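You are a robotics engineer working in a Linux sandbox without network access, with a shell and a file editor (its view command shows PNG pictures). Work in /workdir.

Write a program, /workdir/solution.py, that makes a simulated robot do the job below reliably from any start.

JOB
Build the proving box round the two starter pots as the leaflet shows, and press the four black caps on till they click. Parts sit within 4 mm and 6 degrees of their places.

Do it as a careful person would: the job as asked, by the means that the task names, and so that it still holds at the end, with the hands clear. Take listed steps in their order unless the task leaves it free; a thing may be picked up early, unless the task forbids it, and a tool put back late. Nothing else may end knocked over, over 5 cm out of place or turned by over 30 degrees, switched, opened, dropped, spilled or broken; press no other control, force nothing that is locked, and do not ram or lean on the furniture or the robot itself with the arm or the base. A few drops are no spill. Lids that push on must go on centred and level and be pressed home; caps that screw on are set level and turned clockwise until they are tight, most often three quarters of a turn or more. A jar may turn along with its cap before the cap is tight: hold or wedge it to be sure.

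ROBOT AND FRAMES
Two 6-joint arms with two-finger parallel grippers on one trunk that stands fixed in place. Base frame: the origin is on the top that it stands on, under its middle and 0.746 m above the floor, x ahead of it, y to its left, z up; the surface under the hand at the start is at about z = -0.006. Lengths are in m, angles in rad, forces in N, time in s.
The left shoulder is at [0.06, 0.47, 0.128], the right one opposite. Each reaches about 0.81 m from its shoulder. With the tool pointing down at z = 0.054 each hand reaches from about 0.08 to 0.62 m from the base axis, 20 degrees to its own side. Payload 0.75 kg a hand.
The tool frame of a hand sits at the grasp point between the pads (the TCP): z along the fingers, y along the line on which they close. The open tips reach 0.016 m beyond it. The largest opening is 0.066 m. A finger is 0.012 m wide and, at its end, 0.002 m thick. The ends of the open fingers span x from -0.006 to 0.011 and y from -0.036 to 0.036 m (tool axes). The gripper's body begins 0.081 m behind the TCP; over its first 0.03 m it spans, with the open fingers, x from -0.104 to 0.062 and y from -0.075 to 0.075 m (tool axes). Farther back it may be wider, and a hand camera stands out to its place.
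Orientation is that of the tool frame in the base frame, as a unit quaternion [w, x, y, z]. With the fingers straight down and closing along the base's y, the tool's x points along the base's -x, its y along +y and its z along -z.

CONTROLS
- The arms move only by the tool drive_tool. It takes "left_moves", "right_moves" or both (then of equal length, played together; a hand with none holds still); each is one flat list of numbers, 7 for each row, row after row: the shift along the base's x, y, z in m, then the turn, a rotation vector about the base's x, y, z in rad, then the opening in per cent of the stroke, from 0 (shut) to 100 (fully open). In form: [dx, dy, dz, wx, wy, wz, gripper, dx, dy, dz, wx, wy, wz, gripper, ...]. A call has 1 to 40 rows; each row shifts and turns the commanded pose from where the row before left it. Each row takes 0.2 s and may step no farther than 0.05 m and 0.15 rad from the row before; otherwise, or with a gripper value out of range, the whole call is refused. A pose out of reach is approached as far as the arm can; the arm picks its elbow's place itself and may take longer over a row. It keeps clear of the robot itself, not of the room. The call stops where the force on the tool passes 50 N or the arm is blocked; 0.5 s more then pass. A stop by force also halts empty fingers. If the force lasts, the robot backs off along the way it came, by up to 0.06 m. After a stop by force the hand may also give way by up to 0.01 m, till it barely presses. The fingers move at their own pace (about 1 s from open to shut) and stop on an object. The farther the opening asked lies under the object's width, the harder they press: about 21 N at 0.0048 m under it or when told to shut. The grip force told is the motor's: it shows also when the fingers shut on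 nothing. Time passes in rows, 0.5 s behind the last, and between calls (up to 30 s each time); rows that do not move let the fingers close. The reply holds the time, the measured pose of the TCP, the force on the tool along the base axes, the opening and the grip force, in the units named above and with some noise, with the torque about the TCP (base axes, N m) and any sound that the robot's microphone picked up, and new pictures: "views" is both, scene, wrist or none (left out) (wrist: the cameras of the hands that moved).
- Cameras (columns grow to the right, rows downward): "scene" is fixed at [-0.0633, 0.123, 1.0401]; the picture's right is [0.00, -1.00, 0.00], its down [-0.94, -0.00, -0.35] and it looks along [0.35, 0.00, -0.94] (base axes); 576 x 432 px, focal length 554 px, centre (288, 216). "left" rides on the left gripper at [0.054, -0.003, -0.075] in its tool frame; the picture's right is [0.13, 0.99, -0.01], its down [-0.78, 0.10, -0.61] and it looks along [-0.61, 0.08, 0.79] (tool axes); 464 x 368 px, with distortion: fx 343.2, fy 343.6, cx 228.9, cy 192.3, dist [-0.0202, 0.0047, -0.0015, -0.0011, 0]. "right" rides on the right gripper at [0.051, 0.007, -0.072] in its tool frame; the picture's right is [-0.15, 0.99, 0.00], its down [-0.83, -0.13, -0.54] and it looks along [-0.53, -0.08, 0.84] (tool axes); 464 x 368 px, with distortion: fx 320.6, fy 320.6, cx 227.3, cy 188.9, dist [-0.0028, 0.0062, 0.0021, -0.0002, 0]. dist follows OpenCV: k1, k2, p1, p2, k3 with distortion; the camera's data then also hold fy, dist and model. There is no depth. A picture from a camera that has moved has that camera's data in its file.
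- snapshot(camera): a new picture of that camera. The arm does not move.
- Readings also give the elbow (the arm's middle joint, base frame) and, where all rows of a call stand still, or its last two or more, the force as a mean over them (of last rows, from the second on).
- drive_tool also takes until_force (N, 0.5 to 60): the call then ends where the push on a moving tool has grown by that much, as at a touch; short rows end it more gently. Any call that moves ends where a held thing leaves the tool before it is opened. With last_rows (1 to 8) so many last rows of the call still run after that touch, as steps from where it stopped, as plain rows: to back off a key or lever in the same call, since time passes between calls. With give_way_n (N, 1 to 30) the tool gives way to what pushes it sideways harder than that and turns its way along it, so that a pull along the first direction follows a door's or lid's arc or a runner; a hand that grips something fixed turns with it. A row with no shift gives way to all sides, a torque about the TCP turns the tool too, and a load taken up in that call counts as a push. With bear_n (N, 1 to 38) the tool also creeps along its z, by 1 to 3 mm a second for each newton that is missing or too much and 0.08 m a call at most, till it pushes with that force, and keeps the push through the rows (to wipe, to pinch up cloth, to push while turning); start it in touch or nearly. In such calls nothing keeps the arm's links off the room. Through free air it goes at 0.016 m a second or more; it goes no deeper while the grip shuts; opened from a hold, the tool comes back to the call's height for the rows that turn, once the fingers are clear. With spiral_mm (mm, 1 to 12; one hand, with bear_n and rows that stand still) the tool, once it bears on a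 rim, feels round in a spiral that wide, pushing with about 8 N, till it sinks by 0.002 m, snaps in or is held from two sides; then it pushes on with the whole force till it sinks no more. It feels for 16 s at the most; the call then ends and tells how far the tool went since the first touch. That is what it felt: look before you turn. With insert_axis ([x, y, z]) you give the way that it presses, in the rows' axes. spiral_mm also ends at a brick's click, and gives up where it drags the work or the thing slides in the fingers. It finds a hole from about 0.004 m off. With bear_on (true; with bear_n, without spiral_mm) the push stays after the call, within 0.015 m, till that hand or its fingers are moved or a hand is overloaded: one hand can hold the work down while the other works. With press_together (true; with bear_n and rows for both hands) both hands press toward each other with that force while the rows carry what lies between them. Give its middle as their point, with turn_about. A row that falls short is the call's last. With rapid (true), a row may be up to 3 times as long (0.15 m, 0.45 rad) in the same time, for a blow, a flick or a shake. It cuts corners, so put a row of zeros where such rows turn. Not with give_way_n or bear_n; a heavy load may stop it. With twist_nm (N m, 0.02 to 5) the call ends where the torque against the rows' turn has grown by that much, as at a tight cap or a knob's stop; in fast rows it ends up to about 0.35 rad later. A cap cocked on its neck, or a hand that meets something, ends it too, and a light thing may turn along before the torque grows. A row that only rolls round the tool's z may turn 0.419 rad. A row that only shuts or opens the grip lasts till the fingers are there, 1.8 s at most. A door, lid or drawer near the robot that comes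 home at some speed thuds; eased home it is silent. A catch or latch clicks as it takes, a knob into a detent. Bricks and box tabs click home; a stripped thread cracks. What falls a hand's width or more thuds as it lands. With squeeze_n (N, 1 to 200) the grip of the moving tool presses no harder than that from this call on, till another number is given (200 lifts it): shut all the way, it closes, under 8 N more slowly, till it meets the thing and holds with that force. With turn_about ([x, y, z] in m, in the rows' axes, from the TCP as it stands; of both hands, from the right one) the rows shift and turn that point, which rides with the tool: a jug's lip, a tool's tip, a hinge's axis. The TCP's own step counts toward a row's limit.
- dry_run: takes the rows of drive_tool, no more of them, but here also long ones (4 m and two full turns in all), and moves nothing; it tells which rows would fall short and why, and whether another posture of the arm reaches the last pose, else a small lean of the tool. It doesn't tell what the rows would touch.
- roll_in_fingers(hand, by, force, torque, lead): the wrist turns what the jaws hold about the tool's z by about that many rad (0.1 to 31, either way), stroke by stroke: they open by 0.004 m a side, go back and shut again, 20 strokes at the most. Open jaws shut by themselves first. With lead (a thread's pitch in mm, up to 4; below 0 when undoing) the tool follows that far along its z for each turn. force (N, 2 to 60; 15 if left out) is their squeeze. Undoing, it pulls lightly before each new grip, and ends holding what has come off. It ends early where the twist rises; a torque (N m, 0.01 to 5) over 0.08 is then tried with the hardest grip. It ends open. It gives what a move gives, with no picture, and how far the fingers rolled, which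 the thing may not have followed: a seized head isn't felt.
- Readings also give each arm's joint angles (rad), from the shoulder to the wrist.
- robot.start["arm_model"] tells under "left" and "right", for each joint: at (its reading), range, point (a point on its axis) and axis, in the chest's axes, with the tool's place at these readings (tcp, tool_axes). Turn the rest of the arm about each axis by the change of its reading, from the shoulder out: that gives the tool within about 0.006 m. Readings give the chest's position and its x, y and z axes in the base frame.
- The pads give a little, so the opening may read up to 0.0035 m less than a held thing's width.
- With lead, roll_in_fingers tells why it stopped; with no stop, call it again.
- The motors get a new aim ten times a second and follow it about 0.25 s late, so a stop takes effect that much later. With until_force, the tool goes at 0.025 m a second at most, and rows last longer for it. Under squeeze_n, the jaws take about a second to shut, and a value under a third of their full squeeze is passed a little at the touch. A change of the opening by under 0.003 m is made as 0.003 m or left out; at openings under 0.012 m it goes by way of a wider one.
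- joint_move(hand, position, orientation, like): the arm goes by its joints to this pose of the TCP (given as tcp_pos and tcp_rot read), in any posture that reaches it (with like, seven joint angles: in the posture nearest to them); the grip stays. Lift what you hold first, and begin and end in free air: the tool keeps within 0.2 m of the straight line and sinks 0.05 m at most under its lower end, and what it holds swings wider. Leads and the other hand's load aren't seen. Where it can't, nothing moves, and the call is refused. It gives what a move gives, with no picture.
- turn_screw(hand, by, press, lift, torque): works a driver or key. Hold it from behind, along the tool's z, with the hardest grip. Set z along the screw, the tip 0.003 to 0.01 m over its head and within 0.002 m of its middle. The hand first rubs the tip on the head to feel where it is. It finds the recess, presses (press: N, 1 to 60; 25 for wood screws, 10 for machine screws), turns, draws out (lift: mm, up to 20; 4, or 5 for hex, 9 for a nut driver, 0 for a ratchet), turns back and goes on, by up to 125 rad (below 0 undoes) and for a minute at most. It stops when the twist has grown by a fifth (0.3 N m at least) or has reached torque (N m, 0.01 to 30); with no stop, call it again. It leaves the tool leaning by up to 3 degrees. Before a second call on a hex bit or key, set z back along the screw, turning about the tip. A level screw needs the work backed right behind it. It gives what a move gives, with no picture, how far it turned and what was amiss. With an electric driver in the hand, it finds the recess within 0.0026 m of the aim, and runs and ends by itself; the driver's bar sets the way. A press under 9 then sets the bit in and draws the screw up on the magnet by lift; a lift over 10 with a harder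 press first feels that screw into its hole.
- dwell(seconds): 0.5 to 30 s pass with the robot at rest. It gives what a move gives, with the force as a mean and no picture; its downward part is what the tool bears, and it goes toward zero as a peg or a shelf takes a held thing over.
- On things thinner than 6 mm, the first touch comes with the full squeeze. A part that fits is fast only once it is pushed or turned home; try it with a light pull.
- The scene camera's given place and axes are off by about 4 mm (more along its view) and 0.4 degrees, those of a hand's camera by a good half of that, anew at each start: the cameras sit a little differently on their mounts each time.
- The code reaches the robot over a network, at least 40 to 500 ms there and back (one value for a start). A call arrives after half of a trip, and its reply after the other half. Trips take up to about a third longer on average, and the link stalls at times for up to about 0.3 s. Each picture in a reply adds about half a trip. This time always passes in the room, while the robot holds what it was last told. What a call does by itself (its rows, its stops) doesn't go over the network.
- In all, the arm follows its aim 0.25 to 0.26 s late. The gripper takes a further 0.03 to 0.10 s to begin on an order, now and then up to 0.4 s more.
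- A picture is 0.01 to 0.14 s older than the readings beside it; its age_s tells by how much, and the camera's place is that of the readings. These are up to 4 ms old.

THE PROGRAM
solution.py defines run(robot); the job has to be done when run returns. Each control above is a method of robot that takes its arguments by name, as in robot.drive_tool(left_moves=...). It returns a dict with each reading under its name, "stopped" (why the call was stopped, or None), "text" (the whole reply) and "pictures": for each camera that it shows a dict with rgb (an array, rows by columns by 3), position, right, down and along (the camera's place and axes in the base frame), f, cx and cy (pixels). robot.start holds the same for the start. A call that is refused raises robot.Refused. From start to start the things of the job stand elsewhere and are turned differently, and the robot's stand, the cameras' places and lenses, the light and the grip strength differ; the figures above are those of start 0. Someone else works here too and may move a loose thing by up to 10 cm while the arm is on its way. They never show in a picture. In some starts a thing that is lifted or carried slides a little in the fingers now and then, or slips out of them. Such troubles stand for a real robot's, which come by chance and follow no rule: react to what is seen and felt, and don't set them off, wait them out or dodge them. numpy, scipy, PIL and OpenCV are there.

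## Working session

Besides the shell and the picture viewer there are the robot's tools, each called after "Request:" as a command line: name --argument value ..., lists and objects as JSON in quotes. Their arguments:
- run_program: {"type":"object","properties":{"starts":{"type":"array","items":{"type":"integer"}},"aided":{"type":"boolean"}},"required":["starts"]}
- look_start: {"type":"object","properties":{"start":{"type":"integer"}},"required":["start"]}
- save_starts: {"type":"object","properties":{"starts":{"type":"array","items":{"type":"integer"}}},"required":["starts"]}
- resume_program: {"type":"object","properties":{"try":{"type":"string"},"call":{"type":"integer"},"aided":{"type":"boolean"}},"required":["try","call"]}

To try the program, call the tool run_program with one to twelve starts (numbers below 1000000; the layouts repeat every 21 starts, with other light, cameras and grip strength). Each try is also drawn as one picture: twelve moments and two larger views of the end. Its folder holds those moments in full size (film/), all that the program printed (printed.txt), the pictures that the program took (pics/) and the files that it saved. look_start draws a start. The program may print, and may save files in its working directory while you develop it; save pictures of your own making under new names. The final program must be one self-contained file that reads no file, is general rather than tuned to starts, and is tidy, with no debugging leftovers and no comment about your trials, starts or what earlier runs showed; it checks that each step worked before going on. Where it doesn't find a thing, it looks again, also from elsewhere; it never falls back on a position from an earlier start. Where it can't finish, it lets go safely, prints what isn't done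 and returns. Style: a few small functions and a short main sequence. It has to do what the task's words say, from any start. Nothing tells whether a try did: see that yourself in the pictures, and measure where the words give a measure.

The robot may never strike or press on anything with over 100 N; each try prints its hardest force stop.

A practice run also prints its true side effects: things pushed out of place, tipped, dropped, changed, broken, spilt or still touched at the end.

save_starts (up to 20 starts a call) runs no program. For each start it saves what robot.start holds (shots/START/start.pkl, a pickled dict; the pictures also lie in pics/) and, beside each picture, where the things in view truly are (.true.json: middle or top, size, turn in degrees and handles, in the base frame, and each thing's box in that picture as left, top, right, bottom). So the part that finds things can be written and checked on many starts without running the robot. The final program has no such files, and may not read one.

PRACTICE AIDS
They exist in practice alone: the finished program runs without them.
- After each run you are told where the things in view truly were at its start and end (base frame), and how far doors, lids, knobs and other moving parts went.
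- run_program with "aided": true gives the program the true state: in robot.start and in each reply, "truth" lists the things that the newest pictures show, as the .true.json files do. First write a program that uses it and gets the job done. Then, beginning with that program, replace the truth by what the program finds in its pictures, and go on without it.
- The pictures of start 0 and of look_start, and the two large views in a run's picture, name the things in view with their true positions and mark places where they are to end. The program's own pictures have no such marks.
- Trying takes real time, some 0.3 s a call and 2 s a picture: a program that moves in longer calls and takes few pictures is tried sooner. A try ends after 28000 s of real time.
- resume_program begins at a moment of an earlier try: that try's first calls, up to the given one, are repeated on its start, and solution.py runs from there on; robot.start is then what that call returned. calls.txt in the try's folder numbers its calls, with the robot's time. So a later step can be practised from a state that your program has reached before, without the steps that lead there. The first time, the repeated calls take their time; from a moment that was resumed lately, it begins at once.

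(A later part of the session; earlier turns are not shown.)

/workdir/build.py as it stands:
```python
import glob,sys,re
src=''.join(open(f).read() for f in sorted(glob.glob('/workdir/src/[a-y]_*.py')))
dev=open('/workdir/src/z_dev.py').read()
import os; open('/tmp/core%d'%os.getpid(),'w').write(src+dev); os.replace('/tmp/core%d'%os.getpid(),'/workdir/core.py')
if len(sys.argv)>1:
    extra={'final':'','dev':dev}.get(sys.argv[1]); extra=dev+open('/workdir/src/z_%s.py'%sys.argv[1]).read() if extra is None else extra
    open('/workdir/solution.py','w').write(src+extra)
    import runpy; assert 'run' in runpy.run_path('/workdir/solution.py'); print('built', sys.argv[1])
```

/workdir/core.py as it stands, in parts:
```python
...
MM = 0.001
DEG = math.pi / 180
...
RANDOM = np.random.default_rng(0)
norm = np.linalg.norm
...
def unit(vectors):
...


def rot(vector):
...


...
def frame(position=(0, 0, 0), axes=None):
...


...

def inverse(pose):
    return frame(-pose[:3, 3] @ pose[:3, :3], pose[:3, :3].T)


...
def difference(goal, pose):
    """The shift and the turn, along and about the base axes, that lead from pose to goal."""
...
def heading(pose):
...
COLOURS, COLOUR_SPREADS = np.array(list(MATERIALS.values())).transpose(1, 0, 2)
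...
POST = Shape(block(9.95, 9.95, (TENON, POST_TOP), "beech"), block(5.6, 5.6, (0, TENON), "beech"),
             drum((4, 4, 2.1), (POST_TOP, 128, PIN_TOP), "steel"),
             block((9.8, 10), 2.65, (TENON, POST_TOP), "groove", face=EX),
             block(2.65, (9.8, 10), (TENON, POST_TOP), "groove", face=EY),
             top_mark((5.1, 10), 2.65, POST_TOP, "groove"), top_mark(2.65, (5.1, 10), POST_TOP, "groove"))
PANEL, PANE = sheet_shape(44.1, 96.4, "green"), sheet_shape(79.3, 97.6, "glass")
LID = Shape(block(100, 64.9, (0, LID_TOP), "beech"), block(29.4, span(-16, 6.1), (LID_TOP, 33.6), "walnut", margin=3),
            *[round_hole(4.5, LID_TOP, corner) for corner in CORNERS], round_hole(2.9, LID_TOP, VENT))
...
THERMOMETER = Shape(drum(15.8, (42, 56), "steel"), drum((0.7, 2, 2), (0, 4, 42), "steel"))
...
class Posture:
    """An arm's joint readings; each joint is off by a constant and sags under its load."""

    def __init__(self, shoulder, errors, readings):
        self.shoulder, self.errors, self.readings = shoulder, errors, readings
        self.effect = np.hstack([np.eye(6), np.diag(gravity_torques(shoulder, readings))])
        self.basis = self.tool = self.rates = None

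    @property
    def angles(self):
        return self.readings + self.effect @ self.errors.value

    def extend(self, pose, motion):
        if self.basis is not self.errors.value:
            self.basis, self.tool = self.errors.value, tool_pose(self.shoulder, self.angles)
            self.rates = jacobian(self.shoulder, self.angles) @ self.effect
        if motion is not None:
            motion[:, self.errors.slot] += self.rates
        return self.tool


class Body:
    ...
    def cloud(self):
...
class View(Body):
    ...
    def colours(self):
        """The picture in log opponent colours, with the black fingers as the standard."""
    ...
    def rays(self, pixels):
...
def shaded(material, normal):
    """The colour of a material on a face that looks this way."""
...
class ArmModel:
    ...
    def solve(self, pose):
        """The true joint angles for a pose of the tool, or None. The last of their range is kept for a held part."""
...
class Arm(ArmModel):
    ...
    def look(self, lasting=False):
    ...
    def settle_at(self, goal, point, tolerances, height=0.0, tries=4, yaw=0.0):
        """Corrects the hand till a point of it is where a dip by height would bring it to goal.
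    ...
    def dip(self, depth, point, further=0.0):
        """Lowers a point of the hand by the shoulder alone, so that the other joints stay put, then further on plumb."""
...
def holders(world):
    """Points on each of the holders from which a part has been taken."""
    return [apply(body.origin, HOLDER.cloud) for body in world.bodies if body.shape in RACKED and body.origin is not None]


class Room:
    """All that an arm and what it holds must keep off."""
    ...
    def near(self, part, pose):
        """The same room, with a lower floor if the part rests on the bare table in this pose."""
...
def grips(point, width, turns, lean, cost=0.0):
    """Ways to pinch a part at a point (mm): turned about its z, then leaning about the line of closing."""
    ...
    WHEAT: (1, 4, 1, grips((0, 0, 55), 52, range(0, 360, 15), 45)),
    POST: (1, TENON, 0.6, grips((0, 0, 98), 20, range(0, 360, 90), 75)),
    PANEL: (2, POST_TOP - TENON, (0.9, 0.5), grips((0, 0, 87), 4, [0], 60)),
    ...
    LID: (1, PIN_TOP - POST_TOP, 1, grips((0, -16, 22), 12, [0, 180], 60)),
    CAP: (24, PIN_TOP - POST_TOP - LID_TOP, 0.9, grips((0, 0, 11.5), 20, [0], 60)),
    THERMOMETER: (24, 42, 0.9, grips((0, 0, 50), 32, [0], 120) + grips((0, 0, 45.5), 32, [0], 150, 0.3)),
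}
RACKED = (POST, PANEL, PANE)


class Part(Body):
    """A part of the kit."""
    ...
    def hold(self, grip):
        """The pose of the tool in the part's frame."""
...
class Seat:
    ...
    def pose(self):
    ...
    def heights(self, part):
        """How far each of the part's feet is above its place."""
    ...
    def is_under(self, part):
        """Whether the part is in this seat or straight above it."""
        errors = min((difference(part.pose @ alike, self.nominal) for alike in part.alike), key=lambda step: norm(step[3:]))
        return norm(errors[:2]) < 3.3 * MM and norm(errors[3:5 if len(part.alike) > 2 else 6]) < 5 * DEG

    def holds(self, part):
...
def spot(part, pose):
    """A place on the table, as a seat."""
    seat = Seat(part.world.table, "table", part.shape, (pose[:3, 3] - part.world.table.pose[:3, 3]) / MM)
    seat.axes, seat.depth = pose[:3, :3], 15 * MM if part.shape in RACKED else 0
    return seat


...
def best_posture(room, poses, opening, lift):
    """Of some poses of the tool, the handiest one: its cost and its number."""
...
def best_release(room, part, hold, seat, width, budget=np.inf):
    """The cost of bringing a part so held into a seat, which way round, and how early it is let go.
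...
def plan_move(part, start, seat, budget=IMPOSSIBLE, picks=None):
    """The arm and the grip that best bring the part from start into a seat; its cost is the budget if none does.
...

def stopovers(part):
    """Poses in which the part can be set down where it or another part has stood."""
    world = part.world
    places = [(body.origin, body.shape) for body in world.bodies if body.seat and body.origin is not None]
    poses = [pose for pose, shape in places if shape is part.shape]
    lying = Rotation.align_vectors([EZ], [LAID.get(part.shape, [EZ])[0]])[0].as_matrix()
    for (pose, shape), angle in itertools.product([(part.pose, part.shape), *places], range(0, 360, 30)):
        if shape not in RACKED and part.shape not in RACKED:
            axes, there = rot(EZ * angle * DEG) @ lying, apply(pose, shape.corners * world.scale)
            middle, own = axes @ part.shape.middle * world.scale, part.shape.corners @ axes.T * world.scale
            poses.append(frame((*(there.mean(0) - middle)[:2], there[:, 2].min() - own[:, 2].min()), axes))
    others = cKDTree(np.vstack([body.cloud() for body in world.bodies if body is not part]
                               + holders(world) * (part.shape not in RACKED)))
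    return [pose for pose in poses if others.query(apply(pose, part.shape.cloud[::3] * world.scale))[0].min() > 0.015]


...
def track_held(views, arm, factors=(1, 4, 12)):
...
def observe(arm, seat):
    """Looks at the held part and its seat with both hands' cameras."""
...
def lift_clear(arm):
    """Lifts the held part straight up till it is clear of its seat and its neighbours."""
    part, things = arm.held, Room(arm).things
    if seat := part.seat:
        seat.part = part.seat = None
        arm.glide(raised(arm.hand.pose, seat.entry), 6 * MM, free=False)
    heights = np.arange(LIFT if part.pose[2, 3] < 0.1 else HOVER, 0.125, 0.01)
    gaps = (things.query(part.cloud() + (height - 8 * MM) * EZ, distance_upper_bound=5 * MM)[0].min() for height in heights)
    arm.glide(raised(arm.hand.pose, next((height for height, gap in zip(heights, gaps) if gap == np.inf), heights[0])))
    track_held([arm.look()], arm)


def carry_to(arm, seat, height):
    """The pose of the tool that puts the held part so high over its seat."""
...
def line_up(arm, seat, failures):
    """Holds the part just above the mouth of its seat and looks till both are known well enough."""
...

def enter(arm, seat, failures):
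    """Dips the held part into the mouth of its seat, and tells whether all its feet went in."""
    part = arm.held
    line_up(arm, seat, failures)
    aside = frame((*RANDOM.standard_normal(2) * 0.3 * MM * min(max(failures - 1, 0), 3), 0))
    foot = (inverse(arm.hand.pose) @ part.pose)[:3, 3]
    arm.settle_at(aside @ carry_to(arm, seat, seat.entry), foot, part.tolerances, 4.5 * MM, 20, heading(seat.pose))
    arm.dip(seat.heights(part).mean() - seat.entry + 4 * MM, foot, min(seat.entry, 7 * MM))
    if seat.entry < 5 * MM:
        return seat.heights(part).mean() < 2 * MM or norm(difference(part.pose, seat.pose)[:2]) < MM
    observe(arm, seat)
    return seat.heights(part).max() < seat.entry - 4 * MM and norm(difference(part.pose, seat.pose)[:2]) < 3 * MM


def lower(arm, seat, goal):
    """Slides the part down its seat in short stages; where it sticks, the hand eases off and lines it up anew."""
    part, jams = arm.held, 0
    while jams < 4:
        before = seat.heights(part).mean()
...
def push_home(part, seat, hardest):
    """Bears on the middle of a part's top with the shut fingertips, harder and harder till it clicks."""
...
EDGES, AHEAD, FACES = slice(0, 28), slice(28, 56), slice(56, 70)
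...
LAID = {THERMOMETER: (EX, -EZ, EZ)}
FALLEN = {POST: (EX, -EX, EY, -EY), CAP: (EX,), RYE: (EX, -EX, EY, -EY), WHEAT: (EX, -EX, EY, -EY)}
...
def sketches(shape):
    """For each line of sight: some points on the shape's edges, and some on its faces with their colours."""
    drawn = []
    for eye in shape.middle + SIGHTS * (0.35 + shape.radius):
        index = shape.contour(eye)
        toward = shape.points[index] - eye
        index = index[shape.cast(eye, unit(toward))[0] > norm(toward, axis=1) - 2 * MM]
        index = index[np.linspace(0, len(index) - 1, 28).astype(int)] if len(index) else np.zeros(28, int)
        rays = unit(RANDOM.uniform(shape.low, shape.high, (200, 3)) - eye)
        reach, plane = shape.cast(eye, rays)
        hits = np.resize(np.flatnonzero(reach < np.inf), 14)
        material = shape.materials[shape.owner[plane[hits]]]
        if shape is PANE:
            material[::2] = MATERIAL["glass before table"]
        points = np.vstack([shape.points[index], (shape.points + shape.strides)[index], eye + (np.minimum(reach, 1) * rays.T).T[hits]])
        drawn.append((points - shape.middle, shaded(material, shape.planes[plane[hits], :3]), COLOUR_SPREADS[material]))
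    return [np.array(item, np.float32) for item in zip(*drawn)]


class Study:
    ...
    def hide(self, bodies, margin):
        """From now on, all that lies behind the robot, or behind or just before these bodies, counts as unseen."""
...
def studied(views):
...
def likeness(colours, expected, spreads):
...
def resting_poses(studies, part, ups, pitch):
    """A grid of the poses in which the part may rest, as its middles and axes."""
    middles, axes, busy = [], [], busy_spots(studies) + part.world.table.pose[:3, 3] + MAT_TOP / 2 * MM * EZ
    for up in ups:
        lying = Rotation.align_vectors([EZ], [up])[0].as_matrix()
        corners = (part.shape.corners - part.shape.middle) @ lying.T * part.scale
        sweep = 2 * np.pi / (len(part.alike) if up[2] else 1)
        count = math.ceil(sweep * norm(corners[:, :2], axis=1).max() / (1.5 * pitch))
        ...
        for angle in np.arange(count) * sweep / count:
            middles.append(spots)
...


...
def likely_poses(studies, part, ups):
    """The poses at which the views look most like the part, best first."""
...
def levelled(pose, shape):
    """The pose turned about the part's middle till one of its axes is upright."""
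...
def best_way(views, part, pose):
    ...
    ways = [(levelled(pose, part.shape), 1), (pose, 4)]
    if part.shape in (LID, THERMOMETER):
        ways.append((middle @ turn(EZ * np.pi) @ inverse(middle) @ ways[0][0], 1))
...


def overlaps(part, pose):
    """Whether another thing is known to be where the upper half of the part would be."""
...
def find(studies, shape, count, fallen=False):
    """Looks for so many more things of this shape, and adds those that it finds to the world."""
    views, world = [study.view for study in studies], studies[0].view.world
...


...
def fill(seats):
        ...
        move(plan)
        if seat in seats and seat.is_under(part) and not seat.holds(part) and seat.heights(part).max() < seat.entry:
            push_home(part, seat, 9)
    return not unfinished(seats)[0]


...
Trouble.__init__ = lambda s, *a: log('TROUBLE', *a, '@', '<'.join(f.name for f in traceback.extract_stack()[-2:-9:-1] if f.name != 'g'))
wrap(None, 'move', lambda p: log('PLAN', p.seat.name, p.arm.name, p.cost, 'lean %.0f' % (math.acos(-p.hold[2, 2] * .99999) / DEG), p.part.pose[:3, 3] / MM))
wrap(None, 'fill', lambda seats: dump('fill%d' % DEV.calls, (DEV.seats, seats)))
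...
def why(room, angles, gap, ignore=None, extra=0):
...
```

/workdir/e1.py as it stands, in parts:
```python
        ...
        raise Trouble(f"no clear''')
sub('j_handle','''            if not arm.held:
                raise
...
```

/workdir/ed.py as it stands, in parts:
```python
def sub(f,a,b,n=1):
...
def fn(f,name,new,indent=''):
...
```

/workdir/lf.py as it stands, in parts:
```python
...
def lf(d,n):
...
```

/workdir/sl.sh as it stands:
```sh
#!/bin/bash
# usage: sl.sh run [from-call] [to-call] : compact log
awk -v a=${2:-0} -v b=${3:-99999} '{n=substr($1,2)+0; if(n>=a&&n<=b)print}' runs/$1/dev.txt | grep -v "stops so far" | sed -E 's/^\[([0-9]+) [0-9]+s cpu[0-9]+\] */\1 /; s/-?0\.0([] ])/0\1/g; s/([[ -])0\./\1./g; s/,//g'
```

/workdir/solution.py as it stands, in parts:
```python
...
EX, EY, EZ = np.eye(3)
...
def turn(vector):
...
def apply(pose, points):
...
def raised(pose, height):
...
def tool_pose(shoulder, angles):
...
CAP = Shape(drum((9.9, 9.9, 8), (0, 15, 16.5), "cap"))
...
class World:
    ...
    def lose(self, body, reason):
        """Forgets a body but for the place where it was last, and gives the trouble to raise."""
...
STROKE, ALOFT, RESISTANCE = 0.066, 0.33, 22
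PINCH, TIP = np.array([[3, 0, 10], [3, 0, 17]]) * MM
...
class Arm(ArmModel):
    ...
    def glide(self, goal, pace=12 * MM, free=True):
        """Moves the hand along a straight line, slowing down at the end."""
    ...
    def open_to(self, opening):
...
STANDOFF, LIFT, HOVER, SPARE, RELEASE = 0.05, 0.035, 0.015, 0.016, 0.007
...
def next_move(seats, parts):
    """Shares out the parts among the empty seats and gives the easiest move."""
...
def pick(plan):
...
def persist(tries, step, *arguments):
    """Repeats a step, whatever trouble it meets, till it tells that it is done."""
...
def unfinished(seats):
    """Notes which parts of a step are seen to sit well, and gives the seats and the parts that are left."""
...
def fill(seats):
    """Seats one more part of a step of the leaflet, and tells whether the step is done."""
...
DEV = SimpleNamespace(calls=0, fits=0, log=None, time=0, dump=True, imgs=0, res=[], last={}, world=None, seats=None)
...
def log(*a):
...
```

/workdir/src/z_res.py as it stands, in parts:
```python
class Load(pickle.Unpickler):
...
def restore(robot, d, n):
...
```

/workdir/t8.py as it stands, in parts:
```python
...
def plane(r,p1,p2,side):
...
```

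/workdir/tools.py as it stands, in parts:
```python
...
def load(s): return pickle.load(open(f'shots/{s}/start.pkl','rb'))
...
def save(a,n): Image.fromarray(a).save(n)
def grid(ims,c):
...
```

```bash
cd /workdir && python3 - <<'E'
from ed import *
fn('j_handle','enter','''
def enter(arm, seat, failures):
    """Dips the held part into the mouth of its seat, and tells whether all its feet went in.

    A hand that bears on a rim creeps away from its shoulder, so at a shallow seat it aims a little short.
    """
    part = arm.held
    line_up(arm, seat, failures)
    aside = RANDOM.standard_normal(2) * 0.3 * MM * min(max(failures - 1, 0), 3)
    aside += seat.shallow * MM * unit(arm.shoulder[:2] - seat.pose[:2, 3])
    goal, foot = frame((*aside, 0)) @ carry_to(arm, seat, seat.entry), (inverse(arm.hand.pose) @ part.pose)[:3, 3]
    arm.settle_at(goal, foot, part.tolerances, 4.5 * MM, 20, heading(seat.pose))
    arm.dip(seat.heights(part).mean() - seat.entry + 4 * MM, foot, min(seat.entry, 7 * MM))
    if seat.shallow:
        return seat.heights(part).mean() < 1.7 * MM or norm(difference(part.pose, seat.pose)[:2]) < MM
    observe(arm, seat)
    return seat.heights(part).max() < seat.entry - 4 * MM and norm(difference(part.pose, seat.pose)[:2]) < 3 * MM
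''')
sub('h_parts','''    @property
    def landmarks(self):''','''    @property
    def shallow(self):
        return self.depth < 5 * MM

    @property
    def landmarks(self):''')
sub('h_parts','norm(errors[:2]) < 3.3 * MM','norm(errors[:2]) < 2.4 * MM')
sub('m_job','''        if seat in seats and seat.is_under(part) and not seat.holds(part) and seat.heights(part).max() < seat.entry:
            push_home(part, seat, 9)''','''        stuck = seat.is_under(part) and not seat.holds(part) and seat.heights(part).max() < seat.entry
        if stuck and seat in seats and not seat.shallow:
            push_home(part, seat, 9)''')
E
./sl.sh 020_start63 425 480 | cut -c1-125 | grep -v "BASE\|settle" | head -40;  ./sl.sh 020_start41 440 520 | cut -c1-125 | grep -v "BASE\|watch\|lined" | head -50
```

```text
428 fit#111 PANE r ok 64/51/1+ 44/35/1 [.2 .1 -.1] [0 -.1 .1]
431 picked gap 3.3 of 4.1
433 fit#112 PANE r ok 39/43/1+ 40/44/1 58/30/2+ [2.8 15.2 -4.4] [9.7 -2.1 .9]
433 TROUBLE it sits badly in the fingers @ bring_over<place<move<fill
435 fit#113 PANE r ok 54/18/0+ 55/18/0 62/17/1 [-.3 -1.7 .4] [-1.0 .2 0]
435 TROUBLE it sits badly in the fingers @ bring_over<place<move<fill
437 fit#114 PANE r ok 53/17/1+ 51/18/1 62/17/1 [0 0 -.2] [0 0 0]
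439 watch True [348 46 290] doubt 9.78
441 fit#115 PANE rl ok 71/92/4+ 71/93/3 71/93/2 [-3.8 -15.0 4.5] [-8.8 2.2 -1.0]
441 over table early 0
444 fit#116 PANE rl ok 63/80/2+ 64/80/1 64/79/1 [-.1 -1.5 .2] [-.2 0 0]
445 watch True [311 111 334] doubt .83
446 fit#117 PANE l ok 61/57/1+ 61/57/1 61/57/1 [.1 -.1 .2] [-.1 0 0]
447 watch True [427 78 287] doubt .74
448 fit#118 PANE l ok 52/72/1+ 53/72/1 60/71/1 [.2 .1 -.3] [0 0 -.1]
448 lined doubt .73
450 hover [1.0 1.0 21.3][-.2 -.1 -.2]
451 dipped [-.2 -.4 5.3][-.8 .6 -.1] F[1.3 1.2 2.2] g3.3
453 fit#119 PANE rl ok 54/110/1+ 66/85/3+ 72/84/3 [-.9 -4.5 .4] [.4 0 .3]
453 MISSED [-1.1 -4.9 5.8][-.4 .5 .2]
456 fit#120 PANE rl ok 60/88/1+ 61/87/1 61/86/0 [0 .3 -.3] [.3 -.1 0]
458 watch True [325 41 270] doubt 1.12
459 fit#121 PANE l ok 33/69/1+ 67/80/3+ 67/81/1 [1.1 5.0 -.2] [-.2 -.1 -.3]
460 watch True [323 177 252] doubt .84
461 fit#122 PANE l ok 66/59/1+ 68/59/1 68/59/1 [0 .4 0] [.1 .1 0]
461 lined doubt .74
468 hover [.5 .8 19.5][-.6 -.6 .1]
469 dipped [-.2 -.7 6.1][-.9 -.3 -.3] F[1.6 .1 2.1] g3.3
471 fit#123 PANE rl ok 60/95/1+ 60/95/1 60/95/1 [.3 -.1 .3] [-.1 -.1 -.1]
471 entered [.1 -.7 6.4][-1.0 -.3 -.4]
472 slid [.7 1.3 .1][.1 -.2 -.3] F[0 1.0 2.8] g3.3
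477 fit#124 PANE rl ok 59/103/4+ 58/99/1 [-.5 .4 -.8] [-.4 -1.0 0]
477 FINAL table ok [-.5 .4 -.8][-.4 -1.0 0] doubt .63
477 PLAN front pane right 1.90 lean 45 [457.2 -96.7 2.8]
480 fit#125 PANE r ok 53/35/2+ 54/35/1 [0 .3 -.2] [-.1 -.1 -.3]
442 fit#115 PANE r ok 45/46/1+ 30/45/3 [.2 0 -.1] [-.2 .1 .3]
443 settle [-.6 .4 .7] -> [-.6 .4 .7] 0
444 settle [-.3 .6 .4] -> [-.3 .6 .4] 0
445 picked gap 3.2 of 4.0
447 fit#116 PANE r ok 62/27/1+ 65/27/1 69/28/1 [-.3 -1.0 -.3] [-.2 .2 .2]
451 fit#118 PANE rl ok 64/104/3+ 64/104/2 67/105/1 [.1 -.2 -1.4] [-.6 0 .4]
451 over back pane early 21
454 fit#120 PANE rl ok 65/99/2+ 66/99/1 66/99/0 [-.1 -.1 .2] [.1 0 .2]
459 settle [.8 0 -.2] -> [.2 .2 3.9] 5
459 hover [-.3 .2 101.8][-.4 0 -.1]
460 dipped [-.3 -.3 94.1][-.5 -.1 .1] F[2.4 3.7 2.9] g3.2
462 fit#122 PANE rl ok 67/94/1+ 68/94/1 68/94/0 [-.1 -.1 -.1] [-.1 .1 .1]
462 MISSED [-.1 -.1 94.0][-.5 -.3 .2]
465 fit#124 PANE rl ok 69/102/1+ 69/102/0 68/103/1 [-.1 .1 -.1] [.1 0 0]
467 fit#126 PANE l ok 75/92/2+ [0 .5 0] [.1 0 0]
469 settle [-1.6 1.3 4.2] -> [.2 .5 4.0] 2
469 hover [-.6 .1 101.9][.2 -.2 .1]
470 dipped [-2.8 .8 97.2][.2 .5 -.1] F[7.4 8.7 4.1] g3.2
472 fit#128 PANE rl ok 70/118/5+ 73/118/2 73/118/1 [-.5 .8 .4] [.5 .3 .4]
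472 MISSED [-2.8 -.5 97.4][-.1 .9 .7]
475 fit#130 PANE rl ok 74/118/1+ 75/118/0 [0 0 -.2] [.1 0 .1]
477 fit#132 PANE l ok 56/73/2+ 61/73/1 63/73/1 [0 -.1 -.1] [0 .1 -.1]
497 settle [2.0 -1.1 2.1] -> [-.2 .4 3.5] 20
497 hover [-.3 -.6 101.4][-.1 .5 .5]
498 dipped [-2.0 .9 96.5][-.2 1.1 .2] F[6.9 7.6 5.5] g3.2
500 fit#134 PANE rl ok 62/98/5+ 66/98/2 67/99/1 [.5 -.1 -.1] [.1 -.3 -.5]
500 MISSED [-1.3 1.0 96.0][.2 1.3 -.4]
503 fit#136 PANE rl ok 65/100/1+ 65/100/0 65/100/0 [.1 -.1 -.1] [0 0 0]
506 fit#138 PANE l ok 66/79/3+ 73/71/2+ [1.1 1.2 .6] [.3 -.6 -.3]
508 fit#140 PANE l ok 60/70/3+ 63/70/2 64/70/1 [-.6 -.1 -.1] [0 .5 .2]
```

```bash
cd /workdir && python3 - <<'E'
from ed import *
sub('j_handle','''    track_held([arm.look()], arm)
''','''    if not part.shape.thin:
        track_held([arm.look()], arm)
''')
E
for f in runs/01[4578]_start*/dev.txt runs/020_start*/dev.txt; do awk -v f=$f '/PLAN/{p=$0} /picked/{k=$1} /slipped out/{print f, k, $1, substr(p,index(p,"PLAN"),70), substr($0,index($0,"@"),70); n=1} n&&/FOUND/{print "     ",substr($0,1,120); n=0}' $f; done
```

```text
runs/015_start10/dev.txt [175 [176 PLAN wheat pot left 0.05 lean 8 [372.1 263.1 5.1] @ lose<heed<send<follow<glide
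      [187 591s cpu54] FOUND WHEAT  [60, 15, 5, 2] [367.8 272.0 63.4]t1
runs/017_start19/dev.txt [785 [788 PLAN thermometer right 2.89 lean 60 [456.9 -368.7 22.5] @ lose<heed<send<follow<travel<bring_over
      [800 2092s cpu135] NOTFOUND THERMOMETER  [23, 21, 20, 16]
runs/018_start40/dev.txt [78 [79 PLAN water dish left 0.02 lean 0 [276.9 397.6 1.0] @ lose<heed<send<follow<glide
      [94 371s cpu37] FOUND DISH  [63, 36, 34, 13] [277.6 396.3 12.0]t3
runs/018_start40/dev.txt [99 [100 PLAN water dish left 0.03 lean 0 [278.0 396.1 4.6] @ lose<heed<send<follow<glide
      [113 428s cpu39] FOUND DISH  [57, 44, 27, 25] [276.2 396.0 12.5]t2
runs/020_start36/dev.txt [404 [405 PLAN front pane right 0.66 lean 38 [424.6 -143.4 4.9] @ lose<heed<send<follow<glide
      [418 1102s cpu84] FOUND PANE  [64, 44, 42, 23] [426.1 -144.0 51.0]t1
runs/020_start61/dev.txt [73 [74 PLAN water dish left 0.10 lean 8 [277.6 396.9 2.6] @ lose<heed<send<follow<glide
      [87 324s cpu45] FOUND DISH  [52, 25, 24, 23] [280.7 396.9 8.0]t0
```

```bash
cd /workdir && cat > res.cfg <<'E'
def main(robot):
    import glob, re
    best = []
    for f in glob.glob('/workdir/runs/020_start*/fits/fill*.pkl'):
        d, n = re.search(r'runs/(.*)/fits/fill(\d+)', f).groups()
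        if (d, int(n)) in CASES: best.append((sum(norm(tool_pose(a.shoulder, a.posture.readings)[:3, 3] - robot.start[a.name + '_tcp_pos']) for a in peek(d, n)), d, int(n)))
    seats, step = restore(robot, *min(best)[1:])
    plan = next_move(step, unfinished(step)[1]); arm, part, seat = plan.arm, plan.part, plan.seat
    DEV.seat = seat
    pick(plan); arm.glide(raised(arm.hand.pose, 0.035))
    c = frame(apply(arm.hand.pose, PINCH))
    side = unit(np.cross(EZ, c[:3, 3] - arm.shoulder))
    arm.glide(frame((-0.012, 0, 0)) @ c @ turn(-side * (0.9 if part.shape is CAP else 0)) @ inverse(c) @ arm.hand.pose)
    arm.held = None; arm.open_to(STROKE); part.world.lose(part, 'test drop'); arm.glide(raised(arm.hand.pose, LIFT))
    for b in [b for b in part.world.bodies if b.shape is part.shape and not b.seat]: log('left', b.middle / MM)
    persist(8, fill, step); log('END')
def peek(d, n):
    l = Load(open(f'/workdir/runs/{d}/fits/fill{n}.pkl', 'rb')); l.d = '/workdir/runs/' + d
    return l.load()[0][0].ground.world.arms
E
python3 - <<'E'
import re
C=[]
for s,k in((44,'post'),(31,'post'),(49,'cap'),(36,'cap')):
    n=[int(m[1]) for l in open(f'/workdir/runs/020_start{s}/dev.txt') if (m:=re.match(r'\[(\d+) .*PLAN '+k,l))][2]; C.append((f'020_start{s}',n))
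print(C); open('/workdir/res.cfg','a').write(f'CASES = {C}\n')
E
python3 build.py res
```

```text
[('020_start44', 225), ('020_start31', 271), ('020_start49', 542), ('020_start36', 594)]
built res
```

Request:
resume_program --try "020_start44" --call 225

```text
start 44: the program ran to its end; ended at 2274 s after 508 calls; force stops 0; side effects: none; picture: runs/023_start44/film.png
truly, at the start (base frame, m): proving box base middle [0.335, -0.087, 0.015], turned -84.0 degrees; water dish middle [0.137, 0.239, 0.013], turned 88.0 degrees; pot shelf middle [0.287, 0.26, 0.034], turned -84.0 degrees; rye starter pot middle [0.209, 0.094, 0.04], turned -84.0 degrees; wheat starter pot middle [0.304, 0.104, 0.04], turned -84.0 degrees; corner post middle [0.304, -0.266, 0.078], turned -84.0 degrees; corner post middle [0.312, -0.339, 0.078], turned 6.0 degrees; corner post middle [0.32, -0.412, 0.078], turned -84.0 degrees; corner post middle [0.328, -0.484, 0.078], turned -174.0 degrees; window pane middle [0.448, -0.309, 0.059], turned -84.0 degrees; end panel middle [0.374, -0.279, 0.059], turned -84.0 degrees; window pane middle [0.512, -0.302, 0.059], turned -84.0 degrees; end panel middle [0.388, -0.413, 0.059], turned -84.0 degrees; proving box lid middle [0.409, 0.208, 0.025], turned -85.0 degrees; dial thermometer middle [0.56, -0.46, 0.025], turned -143.0 degrees; post cap middle [0.233, -0.274, 0.016], turned -84.0 degrees
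truly, at the end (base frame, m): proving box base middle [0.335, -0.087, 0.015], turned -84.0 degrees; pot shelf middle [0.336, -0.087, 0.055], turned -84.0 degrees; rye starter pot middle [0.332, -0.047, 0.088], turned -82.0 degrees; wheat starter pot middle [0.341, -0.126, 0.088], turned -83.0 degrees; corner post middle [0.208, -0.307, 0.018], turned 101.0 degrees; corner post middle [0.291, -0.183, 0.083], turned 6.0 degrees; corner post middle [0.272, -0.002, 0.083], turned -83.0 degrees; corner post middle [0.398, -0.171, 0.083], turned 96.0 degrees; window pane middle [0.448, -0.309, 0.059], turned -84.0 degrees; end panel middle [0.374, -0.279, 0.059], turned -84.0 degrees; window pane middle [0.512, -0.302, 0.059], turned -84.0 degrees; end panel middle [0.388, -0.413, 0.059], turned -84.0 degrees; proving box lid middle [0.409, 0.208, 0.025], turned -85.0 degrees; dial thermometer middle [0.56, -0.46, 0.025], turned -143.0 degrees; post cap middle [0.235, -0.271, 0.016], turned -85.0 degrees; post cap middle [0.24, -0.347, 0.016], turned -84.0 degrees
Traceback (most recent call last):
  File "solution.py", line 2365, in run
    try: exec(open('/workdir/res.cfg').read(), globals()); main(Spy(robot))
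                                                           ~~~~^^^^^^^^^^^^
  File "<string>", line 16, in main
  File "solution.py", line 2162, in persist
    raise Trouble(reason)
<run_path>.Trouble: it is not to be seen
```

Request:
resume_program --try "020_start49" --call 542

```text
start 49: the program ran to its end; ended at 1418 s after 10 calls; force stops 0; side effects: warmer cap2 is still touched; picture: runs/024_start49/film.png
truly, at the start (base frame, m): proving box base middle [0.338, -0.129, 0.013], turned -79.0 degrees; water dish middle [0.105, 0.209, 0.012], turned -123.0 degrees; pot shelf middle [0.263, 0.203, 0.03], turned -79.0 degrees; rye starter pot middle [0.193, 0.053, 0.036], turned -79.0 degrees; wheat starter pot middle [0.288, 0.071, 0.036], turned -79.0 degrees; corner post middle [0.329, -0.319, 0.071], turned -79.0 degrees; corner post middle [0.342, -0.385, 0.071], turned 11.0 degrees; corner post middle [0.354, -0.45, 0.071], turned -79.0 degrees; corner post middle [0.367, -0.516, 0.071], turned -86.0 degrees; window pane middle [0.463, -0.347, 0.053], turned -79.0 degrees; end panel middle [0.394, -0.325, 0.053], turned -79.0 degrees; window pane middle [0.521, -0.336, 0.053], turned -79.0 degrees; end panel middle [0.417, -0.446, 0.053], turned -79.0 degrees; proving box lid middle [0.388, 0.171, 0.022], turned 101.0 degrees; dial thermometer middle [0.43, -0.534, 0.022], turned -134.0 degrees; post cap middle [0.264, -0.331, 0.014], turned -79.0 degrees
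truly, at the end (base frame, m): proving box base middle [0.338, -0.129, 0.013], turned -79.0 degrees; pot shelf middle [0.338, -0.13, 0.05], turned 101.0 degrees; corner post middle [0.37, -0.038, 0.075], turned -170.0 degrees; corner post middle [0.401, -0.203, 0.075], turned 101.0 degrees; corner post middle [0.305, -0.221, 0.075], turned 11.0 degrees; corner post middle [0.273, -0.056, 0.075], turned -79.0 degrees; end panel middle [0.353, -0.212, 0.073], turned -169.0 degrees; window pane middle [0.289, -0.139, 0.073], turned -79.0 degrees; end panel middle [0.322, -0.047, 0.073], turned 11.0 degrees; proving box lid middle [0.337, -0.129, 0.138], turned -79.0 degrees; dial thermometer middle [0.43, -0.534, 0.022], turned -134.0 degrees; post cap middle [0.305, -0.221, 0.14], turned -113.0 degrees; post cap middle [0.277, -0.397, 0.014], turned -79.0 degrees; post cap middle [0.243, -0.5, 0.036], turned -69.0 degrees; post cap middle [0.273, -0.056, 0.14], turned 111.0 degrees; pane board middle [0.406, -0.406, 0.017], turned -79.0 degrees
ile "<string>", line 13, in main
  File "solution.py", line 2291, in g
    r = f(*a, **k)
  File "solution.py", line 975, in glide
    self.follow(path, free)
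    ~~~~~~~~~~~^^^^^^^^^^^^
  File "solution.py", line 951, in follow
    self.send(aims)
    ~~~~~~~~~^^^^^^
  File "solution.py", line 2291, in g
    r = f(*a, **k)
  File "solution.py", line 927, in send
    self.heed(reply)
    ~~~~~~~~~^^^^^^^
  File "solution.py", line 942, in heed
    raise Trouble(f"the {self.name} arm was stopped: {reply['stopped'] or 'out of reach'}")
<run_path>.Trouble: the right arm was stopped: out of reach
```

```bash
cd /workdir; for d in 023_start44 024_start49; do echo == $d; ./sl.sh $d | grep -E "PLAN|FOUND|TROUBLE|FINAL|END|picked|Error|MISSED" | cut -c1-140 | head -30; done
```

```text
== 023_start44
231 picked gap 20.6 of 21.4
234 TROUBLE test drop @ lose<main<run<<module><_run_code<_run_module_as_main
246 NOTFOUND POST  [26 21 14 6]
246 NOTFOUND POST {'fallen': True} []
246 PLAN post 1 right .05 lean 8 [317.2 -410.4 7.2]
251 picked gap 20.6 of 21.4
273 FINAL post 1 ok [-.1 .1 .1][-.1 0 -.2] doubt .33
339 NOTFOUND POST  [21 15 13 10]
339 NOTFOUND POST {'fallen': True} []
339 TROUBLE it is not to be seen @ fill<persist<main<run<<module><_run_code
406 NOTFOUND POST  [26 23 18 10]
406 NOTFOUND POST {'fallen': True} []
406 TROUBLE it is not to be seen @ fill<persist<main<run<<module><_run_code
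471 NOTFOUND POST  [21 16 13 12]
471 NOTFOUND POST {'fallen': True} []
471 TROUBLE it is not to be seen @ fill<persist<main<run<<module><_run_code
537 NOTFOUND POST  [25 17 14]
537 NOTFOUND POST {'fallen': True} []
537 TROUBLE it is not to be seen @ fill<persist<main<run<<module><_run_code
602 NOTFOUND POST  [18 18 13 9]
602 NOTFOUND POST {'fallen': True} []
602 TROUBLE it is not to be seen @ fill<persist<main<run<<module><_run_code
668 NOTFOUND POST  [30 30 21 10]
668 NOTFOUND POST {'fallen': True} []
668 TROUBLE it is not to be seen @ fill<persist<main<run<<module><_run_code
733 NOTFOUND POST  [14 13 13]
733 NOTFOUND POST {'fallen': True} []
733 TROUBLE it is not to be seen @ fill<persist<main<run<<module><_run_code
733 TROUBLE it is not to be seen @ persist<main<run<<module><_run_code<_run_module_as_main
== 024_start49
550 picked gap 18.7 of 19.7
552 TROUBLE the right arm was stopped: out of reach @ heed<send<follow<glide<main
```

```bash
cd /workdir && cat > t69.py <<'E'
from lf import *
import core
V,seats=lf('023_start44','views246'); w=V[0].world
S=core.studied.raw(V); probe=Part(w,POST)
for s in S: s.hide([b for b in w.bodies if b.shape is not PANE],-.05)
G=likely_poses(S,probe,(EZ,)+FALLEN[POST])
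for sc,p in G: print('%.2f'%sc,apply(p,POST.middle*w.scale)/MM,p[:3,2],overlaps(probe,p))
save(grid([cv2.resize(v.rgb,None,fx=.8,fy=.8) for v in V],3),'/tmp/o.png')
E
python3 t69.py
```

```text
0.35 [ 354.29 -145.87   44.12] [ 0.99  0.11 -0.  ] True
0.35 [ 286.08 -178.8    74.43] [0.02 0.01 1.  ] True
0.35 [ 291.1  -184.81  101.18] [-0.03  0.01  1.  ] True
0.33 [ 395.05 -174.84   99.96] [-0.   -0.01  1.  ] True
0.30 [ 318.09 -412.79   68.6 ] [0.   0.01 1.  ] True
0.29 [ 316.68 -135.85   11.88] [-0.89 -0.45 -0.02] True
0.29 [ 329.46 -141.74   39.88] [-0.95 -0.32 -0.  ] True
0.29 [ 393.63 -167.34   73.35] [0.02 0.   1.  ] True
0.27 [ 359.77 -139.44   10.5 ] [-0.99  0.1   0.  ] False
```

View /tmp/o.png

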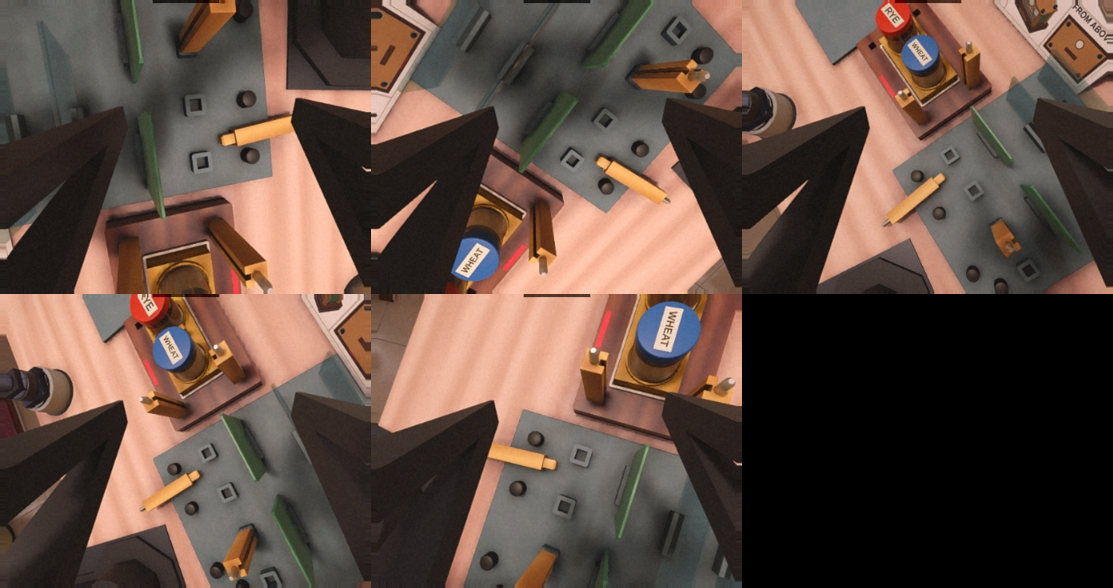

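```bash
cd /workdir && python3 - <<'E'
from ed import *
sub('k_find','''and some on its faces with their colours."""''','''and some on its faces with their materials and normals."""')
sub('k_find','''        points = np.vstack([shape.points[index], (shape.points + shape.strides)[index], eye + (np.minimum(reach, 1) * rays.T).T[hits]])
        drawn.append((points - shape.middle, shaded(material, shape.planes[plane[hits], :3]), COLOUR_SPREADS[material]))
    return [np.array(item, np.float32) for item in zip(*drawn)]''','''        on_faces = eye + (np.minimum(reach, 1)[:, None] * rays)[hits]
        points = np.vstack([shape.points[index], (shape.points + shape.strides)[index], on_faces])
        drawn.append((np.float32(points - shape.middle), material, shape.planes[plane[hits], :3]))
    return [np.array(item) for item in zip(*drawn)]''')
sub('k_find','sums, (points, colours, spreads) =','sums, (points, materials, normals) =')
sub('k_find','''        alike = likeness(study.colours.take(numbers[:, FACES], 0), colours[sight], spreads[sight])''','''        colours = shaded(materials[sight], normals[sight] @ axes[near].swapaxes(1, 2))
        alike = likeness(study.colours.take(numbers[:, FACES], 0), colours, COLOUR_SPREADS[materials[sight]])''')
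sub('k_find','''def find(studies, shape, count, fallen=False):
    """Looks for so many more things of this shape, and adds those that it finds to the world."""''','''def find(studies, shape, count, fallen=False, amid=False):
    """Looks for so many more things of this shape, if asked also fallen or amid others, and adds them to the world."""''')
sub('k_find','-0.05 if fallen else 0.04','-0.05 if amid else 0.04')
sub('l_survey','''    if count and not find(studies, shape, count):
        find(studies, shape, count, fallen=True)
''','''    for fallen, amid in ((False, False), (True, False), (False, True), (True, True)):
        if not count or find(studies, shape, count, fallen, amid):
            break
''')
sub('z_dev','lambda r, x, s, shape, n, **k: log(','lambda r, x, s, shape, n, *k: log(')
sub('i_moves','''    poses = [pose for pose, shape in places if shape is part.shape]''','''    quarters = [turn(EZ * k * np.pi / 2) for k in range(4 if part.shape is POST else 1)]
    poses = [pose @ quarter for pose, shape in places if shape is part.shape for quarter in quarters]''')
E
python3 build.py; cat > t69.py <<'E'
from lf import *
import core,time
for n in (246,339,406):
    V,seats=lf('023_start44','views%d'%n); w=V[0].world; t=time.time()
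    S=core.studied.raw(V); F=core.find(S,POST,1,True); print(DEV.ways,[(p.middle/MM,p.pose[2,:3]) for p in F],time.time()-t)
    if F and n<400:
        step=seats[4:8]
        try: p=next_move(step,unfinished(step)[1]); print(p.seat.name,p.cost,p.part is F[0],time.time()-t)
        except Trouble as e: print(e)
E
python3 t69.py
```

```text
  File "<stdin>", line 24
    poses = [pose @ quarter for pose, shape in places if shape is part.shape for quarter in quarters]''')
                                                                                                     ^
SyntaxError: unterminated triple-quoted string literal (detected at line 24)
Traceback (most recent call last):
  File "/workdir/t69.py", line 5, in <module>
    S=core.studied.raw(V); F=core.find(S,POST,1,True); print(DEV.ways,[(p.middle/MM,p.pose[2,:3]) for p in F],time.time()-t)
                             ~~~~~~~~~^^^^^^^^^^^^^^^
  File "/workdir/core.py", line 2292, in g
    if after: after(r, x, *a, **k)
              ~~~~~^^^^^^^^^^^^^^^
TypeError: <lambda>() takes 5 positional arguments but 6 were given
```

```bash
cd /workdir && python3 - <<'E'
from ed import *
sub('k_find','and some on its faces with their colours.','and some on its faces with their materials and normals.')
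sub('k_find','''        points = np.vstack([shape.points[index], (shape.points + shape.strides)[index], eye + (np.minimum(reach, 1) * rays.T).T[hits]])
        drawn.append((points - shape.middle, shaded(material, shape.planes[plane[hits], :3]), COLOUR_SPREADS[material]))
    return [np.array(item, np.float32) for item in zip(*drawn)]''','''        on_faces = eye + (np.minimum(reach, 1)[:, None] * rays)[hits]
        points = np.vstack([shape.points[index], (shape.points + shape.strides)[index], on_faces])
        drawn.append((np.float32(points - shape.middle), material, shape.planes[plane[hits], :3]))
    return [np.array(item) for item in zip(*drawn)]''')
sub('k_find','sums, (points, colours, spreads) =','sums, (points, materials, normals) =')
sub('k_find','''        alike = likeness(study.colours.take(numbers[:, FACES], 0), colours[sight], spreads[sight])''','''        colours = shaded(materials[sight], normals[sight] @ axes[near].swapaxes(1, 2))
        alike = likeness(study.colours.take(numbers[:, FACES], 0), colours, COLOUR_SPREADS[materials[sight]])''')
sub('k_find','def find(studies, shape, count, fallen=False):','def find(studies, shape, count, fallen=False, amid=False):')
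sub('k_find','of this shape, and adds those that it finds to the world.','of this shape, if asked also fallen or amid others, and adds them to the world.')
sub('k_find','-0.05 if fallen else 0.04','-0.05 if amid else 0.04')
sub('l_survey','''    if count and not find(studies, shape, count):
        find(studies, shape, count, fallen=True)
''','''    for fallen, amid in ((False, False), (True, False), (False, True), (True, True)):
        if not count or find(studies, shape, count, fallen, amid):
            break
''')
sub('z_dev','lambda r, x, s, shape, n, **k: log(','lambda r, x, s, shape, n, *k: log(')
sub('i_moves','''    poses = [pose for pose, shape in places if shape is part.shape]''','''    quarters = [turn(EZ * k * np.pi / 2) for k in range(4 if part.shape is POST else 1)]
    poses = [pose @ quarter for pose, shape in places if shape is part.shape for quarter in quarters]''')
E
python3 build.py; python3 t69.py
```

```text
[64, 14, 29, 16] [(array([ 206.46, -305.21,   15.67]), array([ 0.06, -1.  ,  0.01]))] 3.495175361633301
post 1 0.05398607678063823 False 3.6773548126220703
[61, 33, 31, 20] [(array([ 207.04, -305.68,   17.22]), array([ 0.02, -1.  , -0.  ]))] 9.751705884933472
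no grip brings it to its seat
[42, 43, 27, 11] [(array([ 223.33, -302.33,   18.48]), array([-1.  ,  0.01, -0.  ]))] 10.015088558197021
```

```bash
cd /workdir && python3 - <<'E'
from ed import *
fn('i_moves','stopovers','''
def vacant(part, poses, clouds):
    """Those of these poses in which the part keeps off the other parts and these clouds of points."""
    others = cKDTree(np.vstack([body.cloud() for body in part.world.bodies if body is not part] + clouds))
    return [pose for pose in poses if others.query(apply(pose, part.shape.cloud[::3] * part.scale))[0].min() > 0.015]


def stopovers(part):
    """Poses in which the part can be set down where it or another part has stood."""
    world, shape = part.world, part.shape
    places = [(body.origin, body.shape) for body in world.bodies if body.seat and body.origin is not None]
    quarters = [turn(EZ * k * np.pi / 2) for k in range(4 if shape is POST else 1)]
    as_twins = [pose @ quarter for pose, other in places if other is shape for quarter in quarters]
    attitudes, anyhow = [resting_on(LAID.get(shape, [EZ])[0])], []
    if shape in FALLEN and part.pose[2, 2] < 0.5:
        attitudes.append(levelled(part.pose, shape)[:3, :3])
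    for (pose, other), attitude, angle in itertools.product([(part.pose, shape), *places], attitudes, range(0, 360, 30)):
        if not racked(other, pose) and not racked(shape, attitude):
            axes, there = rot(EZ * angle * DEG) @ attitude, apply(pose, other.corners * world.scale)
            middle, own = axes @ shape.middle * world.scale, shape.corners @ axes.T * world.scale
            anyhow.append(frame((*(there.mean(0) - middle)[:2], there[:, 2].min() - own[:, 2].min()), axes))
    return vacant(part, as_twins, []) + vacant(part, anyhow, holders(world))
''')
sub('h_parts','''RACKED = (POST, PANEL, PANE)
''','''

def racked(shape, pose):
    """Whether a part that rests in this pose does so in a holder."""
    return shape in (POST, PANEL, PANE) and pose is not None and pose[2, 2] > 0.5
''')
sub('h_parts','15 * MM if part.shape in RACKED else 0','15 * MM * racked(part.shape, pose)')
sub('f_plan','if body.shape in RACKED and body.origin is not None]','if racked(body.shape, body.origin)]')
sub('i_moves','and part.shape not in RACKED:','and not racked(part.shape, part.pose):')
sub('k_find','lying = Rotation.align_vectors([EZ], [up])[0].as_matrix()','lying = resting_on(up)')
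sub('a_math','''def inverse(pose):''','''def resting_on(up):
    """The axes of a body that rests with this direction of its own pointing up."""
    return Rotation.align_vectors([EZ], [up])[0].as_matrix()


def inverse(pose):''')
sub('k_find','if part.shape in (LID, THERMOMETER):','if part.shape is LID or abs(pose[2, 2]) < 0.5:')
for f in ('a_math','i_moves','k_find'): sub(f,'resting_on','facing_up',0)
E
grep -n RACKED src/*.py; python3 build.py; python3 t69.py
```

```text
[64, 14, 28, 17] [(array([ 206.46, -305.21,   15.67]), array([ 0.06, -1.  ,  0.01]))] 3.5578064918518066
post 1 0.05398607681218709 False 3.7330479621887207
[61, 32, 29, 20] [(array([ 207.04, -305.68,   17.22]), array([ 0.02, -1.  , -0.  ]))] 9.846342325210571
no grip brings it to its seat
[48, 27, 37, 27] [(array([ 207.36, -305.42,   17.98]), array([-1.  ,  0.01,  0.01]))] 9.66248106956482
```

```bash
cd /workdir && cat > t70.py <<'E'
from lf import *
import core,time
V,seats=lf('023_start44','views339'); w=V[0].world
S=core.studied.raw(V); p,=core.find(S,POST,1,True); seat=[s for s in seats[4:8] if not s.part][0]; print(seat.name)
for arm in w.arms:
    room=Room(arm,p)
    for g in p.grips:
        T=p.pose@p.hold(g); q=arm.solve(T) if T[2,2]<-.25 else None
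        if q is not None: print(arm.name,'lean %.0f'%(math.acos(-T[2,2])/DEG),q.round(2),best_posture(room.near(p,p.pose),[T],.036,LIFT)[0],why(room.near(p,p.pose),q,.036,p),best_release(room,p,p.hold(g),seat,.02)[0])
P=stopovers(p); print(len(P),sum(x[2,2]>.5 for x in P))
print([(np.round(x[:2,3],2).tolist(),round(plan_move(p,x,seat).cost,1)) for x in P if x[2,2]<.5][::3])
E
python3 t70.py
```

```text
post 4
42 12
[([0.2, -0.24], 12), ([0.19, -0.38], np.float64(1.9)), ([0.26, 0.19], np.float64(1.0)), ([0.26, 0.14], np.float64(1.6)), ([0.14, 0.12], 12), ([0.19, 0.03], np.float64(1.0)), ([0.2, 0.25], np.float64(2.8)), ([0.12, 0.31], np.float64(0.9)), ([0.07, 0.23], np.float64(0.9)), ([0.15, 0.17], 12)]
```

```bash
cd /workdir && python3 - <<'E'
from ed import *
sub('h_parts','range(0, 360, 90), 75)','range(0, 360, 90), 135)')
sub('h_parts','grips((0, 0, 11.5), 20, [0], 60)','grips((0, 0, 11.5), 20, [0], 135)')
E
python3 build.py; python3 t70.py; python3 t69.py | head -4
```

```text
post 4
right lean 45 [ 0.62  0.24  2.24  0.31  1.4  -2.9 ] 0.4368431156179794 -0.49 floor [8, 18, 17] inf
right lean 37 [ 0.65  0.15  2.3   0.3   1.3  -2.87] 0.37126036427820974 -0.46 floor [8, 18, 17] inf
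right lean 30 [ 0.68  0.05  2.36  0.27  1.2  -2.82] 0.28629046338037767 -0.47 floor [8, 18, 17] inf
right lean 22 [ 0.73 -0.04  2.43  0.24  1.1  -2.76] 0.49373354070480263 -0.53 floor [8, 18, 17] inf
right lean 15 [ 0.79 -0.13  2.49  0.19  1.   -2.68] 0.7641550653095612 -0.63 floor [8, 18, 17] inf
right lean 7 [ 0.86 -0.22  2.56  0.12  0.9  -2.56] 0.8120886896184942 -0.77 floor [8, 18, 17] inf
right lean 1 [ 0.95 -0.3   2.62  0.02  0.8  -2.4 ] 0.9051101704980339 -0.94 floor [-2, 18, 17] inf
right lean 8 [ 1.06 -0.36  2.68 -0.13  0.72 -2.18] 4.089531766467556 -0.76 floor [-2, 18, 17] inf
right lean 8 [ 1.03 -0.35  2.67 -0.13  0.72  0.93] 0.7876039084263653 -0.76 floor [8, -18, 17] inf
right lean 1 [ 0.93 -0.28  2.61  0.02  0.8   0.72] 0.5631793807222046 -0.94 floor [8, -18, 17] inf
right lean 7 [ 0.84 -0.2   2.54  0.12  0.89  0.56] 0.19281908794218772 -0.77 floor [-2, -18, 17] inf
right lean 15 [ 0.77 -0.11  2.48  0.19  0.99  0.45] 0.04075671029622691 -0.63 floor [-2, -18, 17] inf
right lean 22 [ 0.72 -0.02  2.41  0.23  1.1   0.37] 0.11425159095806779 -0.53 floor [-2, -18, 17] inf
right lean 30 [0.67 0.07 2.35 0.27 1.2  0.31] 0.2076032691987244 -0.11 PANEL [-106, -24, -150] inf
right lean 37 [0.64 0.17 2.28 0.29 1.3  0.27] inf 0.16 PANEL [-106, -24, -150] inf
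right lean 45 [0.61 0.27 2.22 0.31 1.39 0.24] inf 0.96 floor [-106, -24, -81] inf
42 12
[([0.2, -0.24], 12), ([0.19, -0.38], np.float64(1.9)), ([0.26, 0.19], np.float64(1.0)), ([0.26, 0.14], np.float64(1.6)), ([0.14, 0.12], 12), ([0.19, 0.03], np.float64(1.0)), ([0.2, 0.25], np.float64(2.8)), ([0.12, 0.31], np.float64(0.9)), ([0.07, 0.23], np.float64(0.9)), ([0.15, 0.17], 12)]
[64, 14, 28, 17] [(array([ 206.46, -305.21,   15.67]), array([ 0.06, -1.  ,  0.01]))] 3.3382179737091064
post 1 0.05398607681218709 False 3.5806539058685303
[61, 32, 29, 20] [(array([ 207.04, -305.68,   17.22]), array([ 0.02, -1.  , -0.  ]))] 9.00849461555481
table 0.7212866154643838 True 10.775683164596558
```

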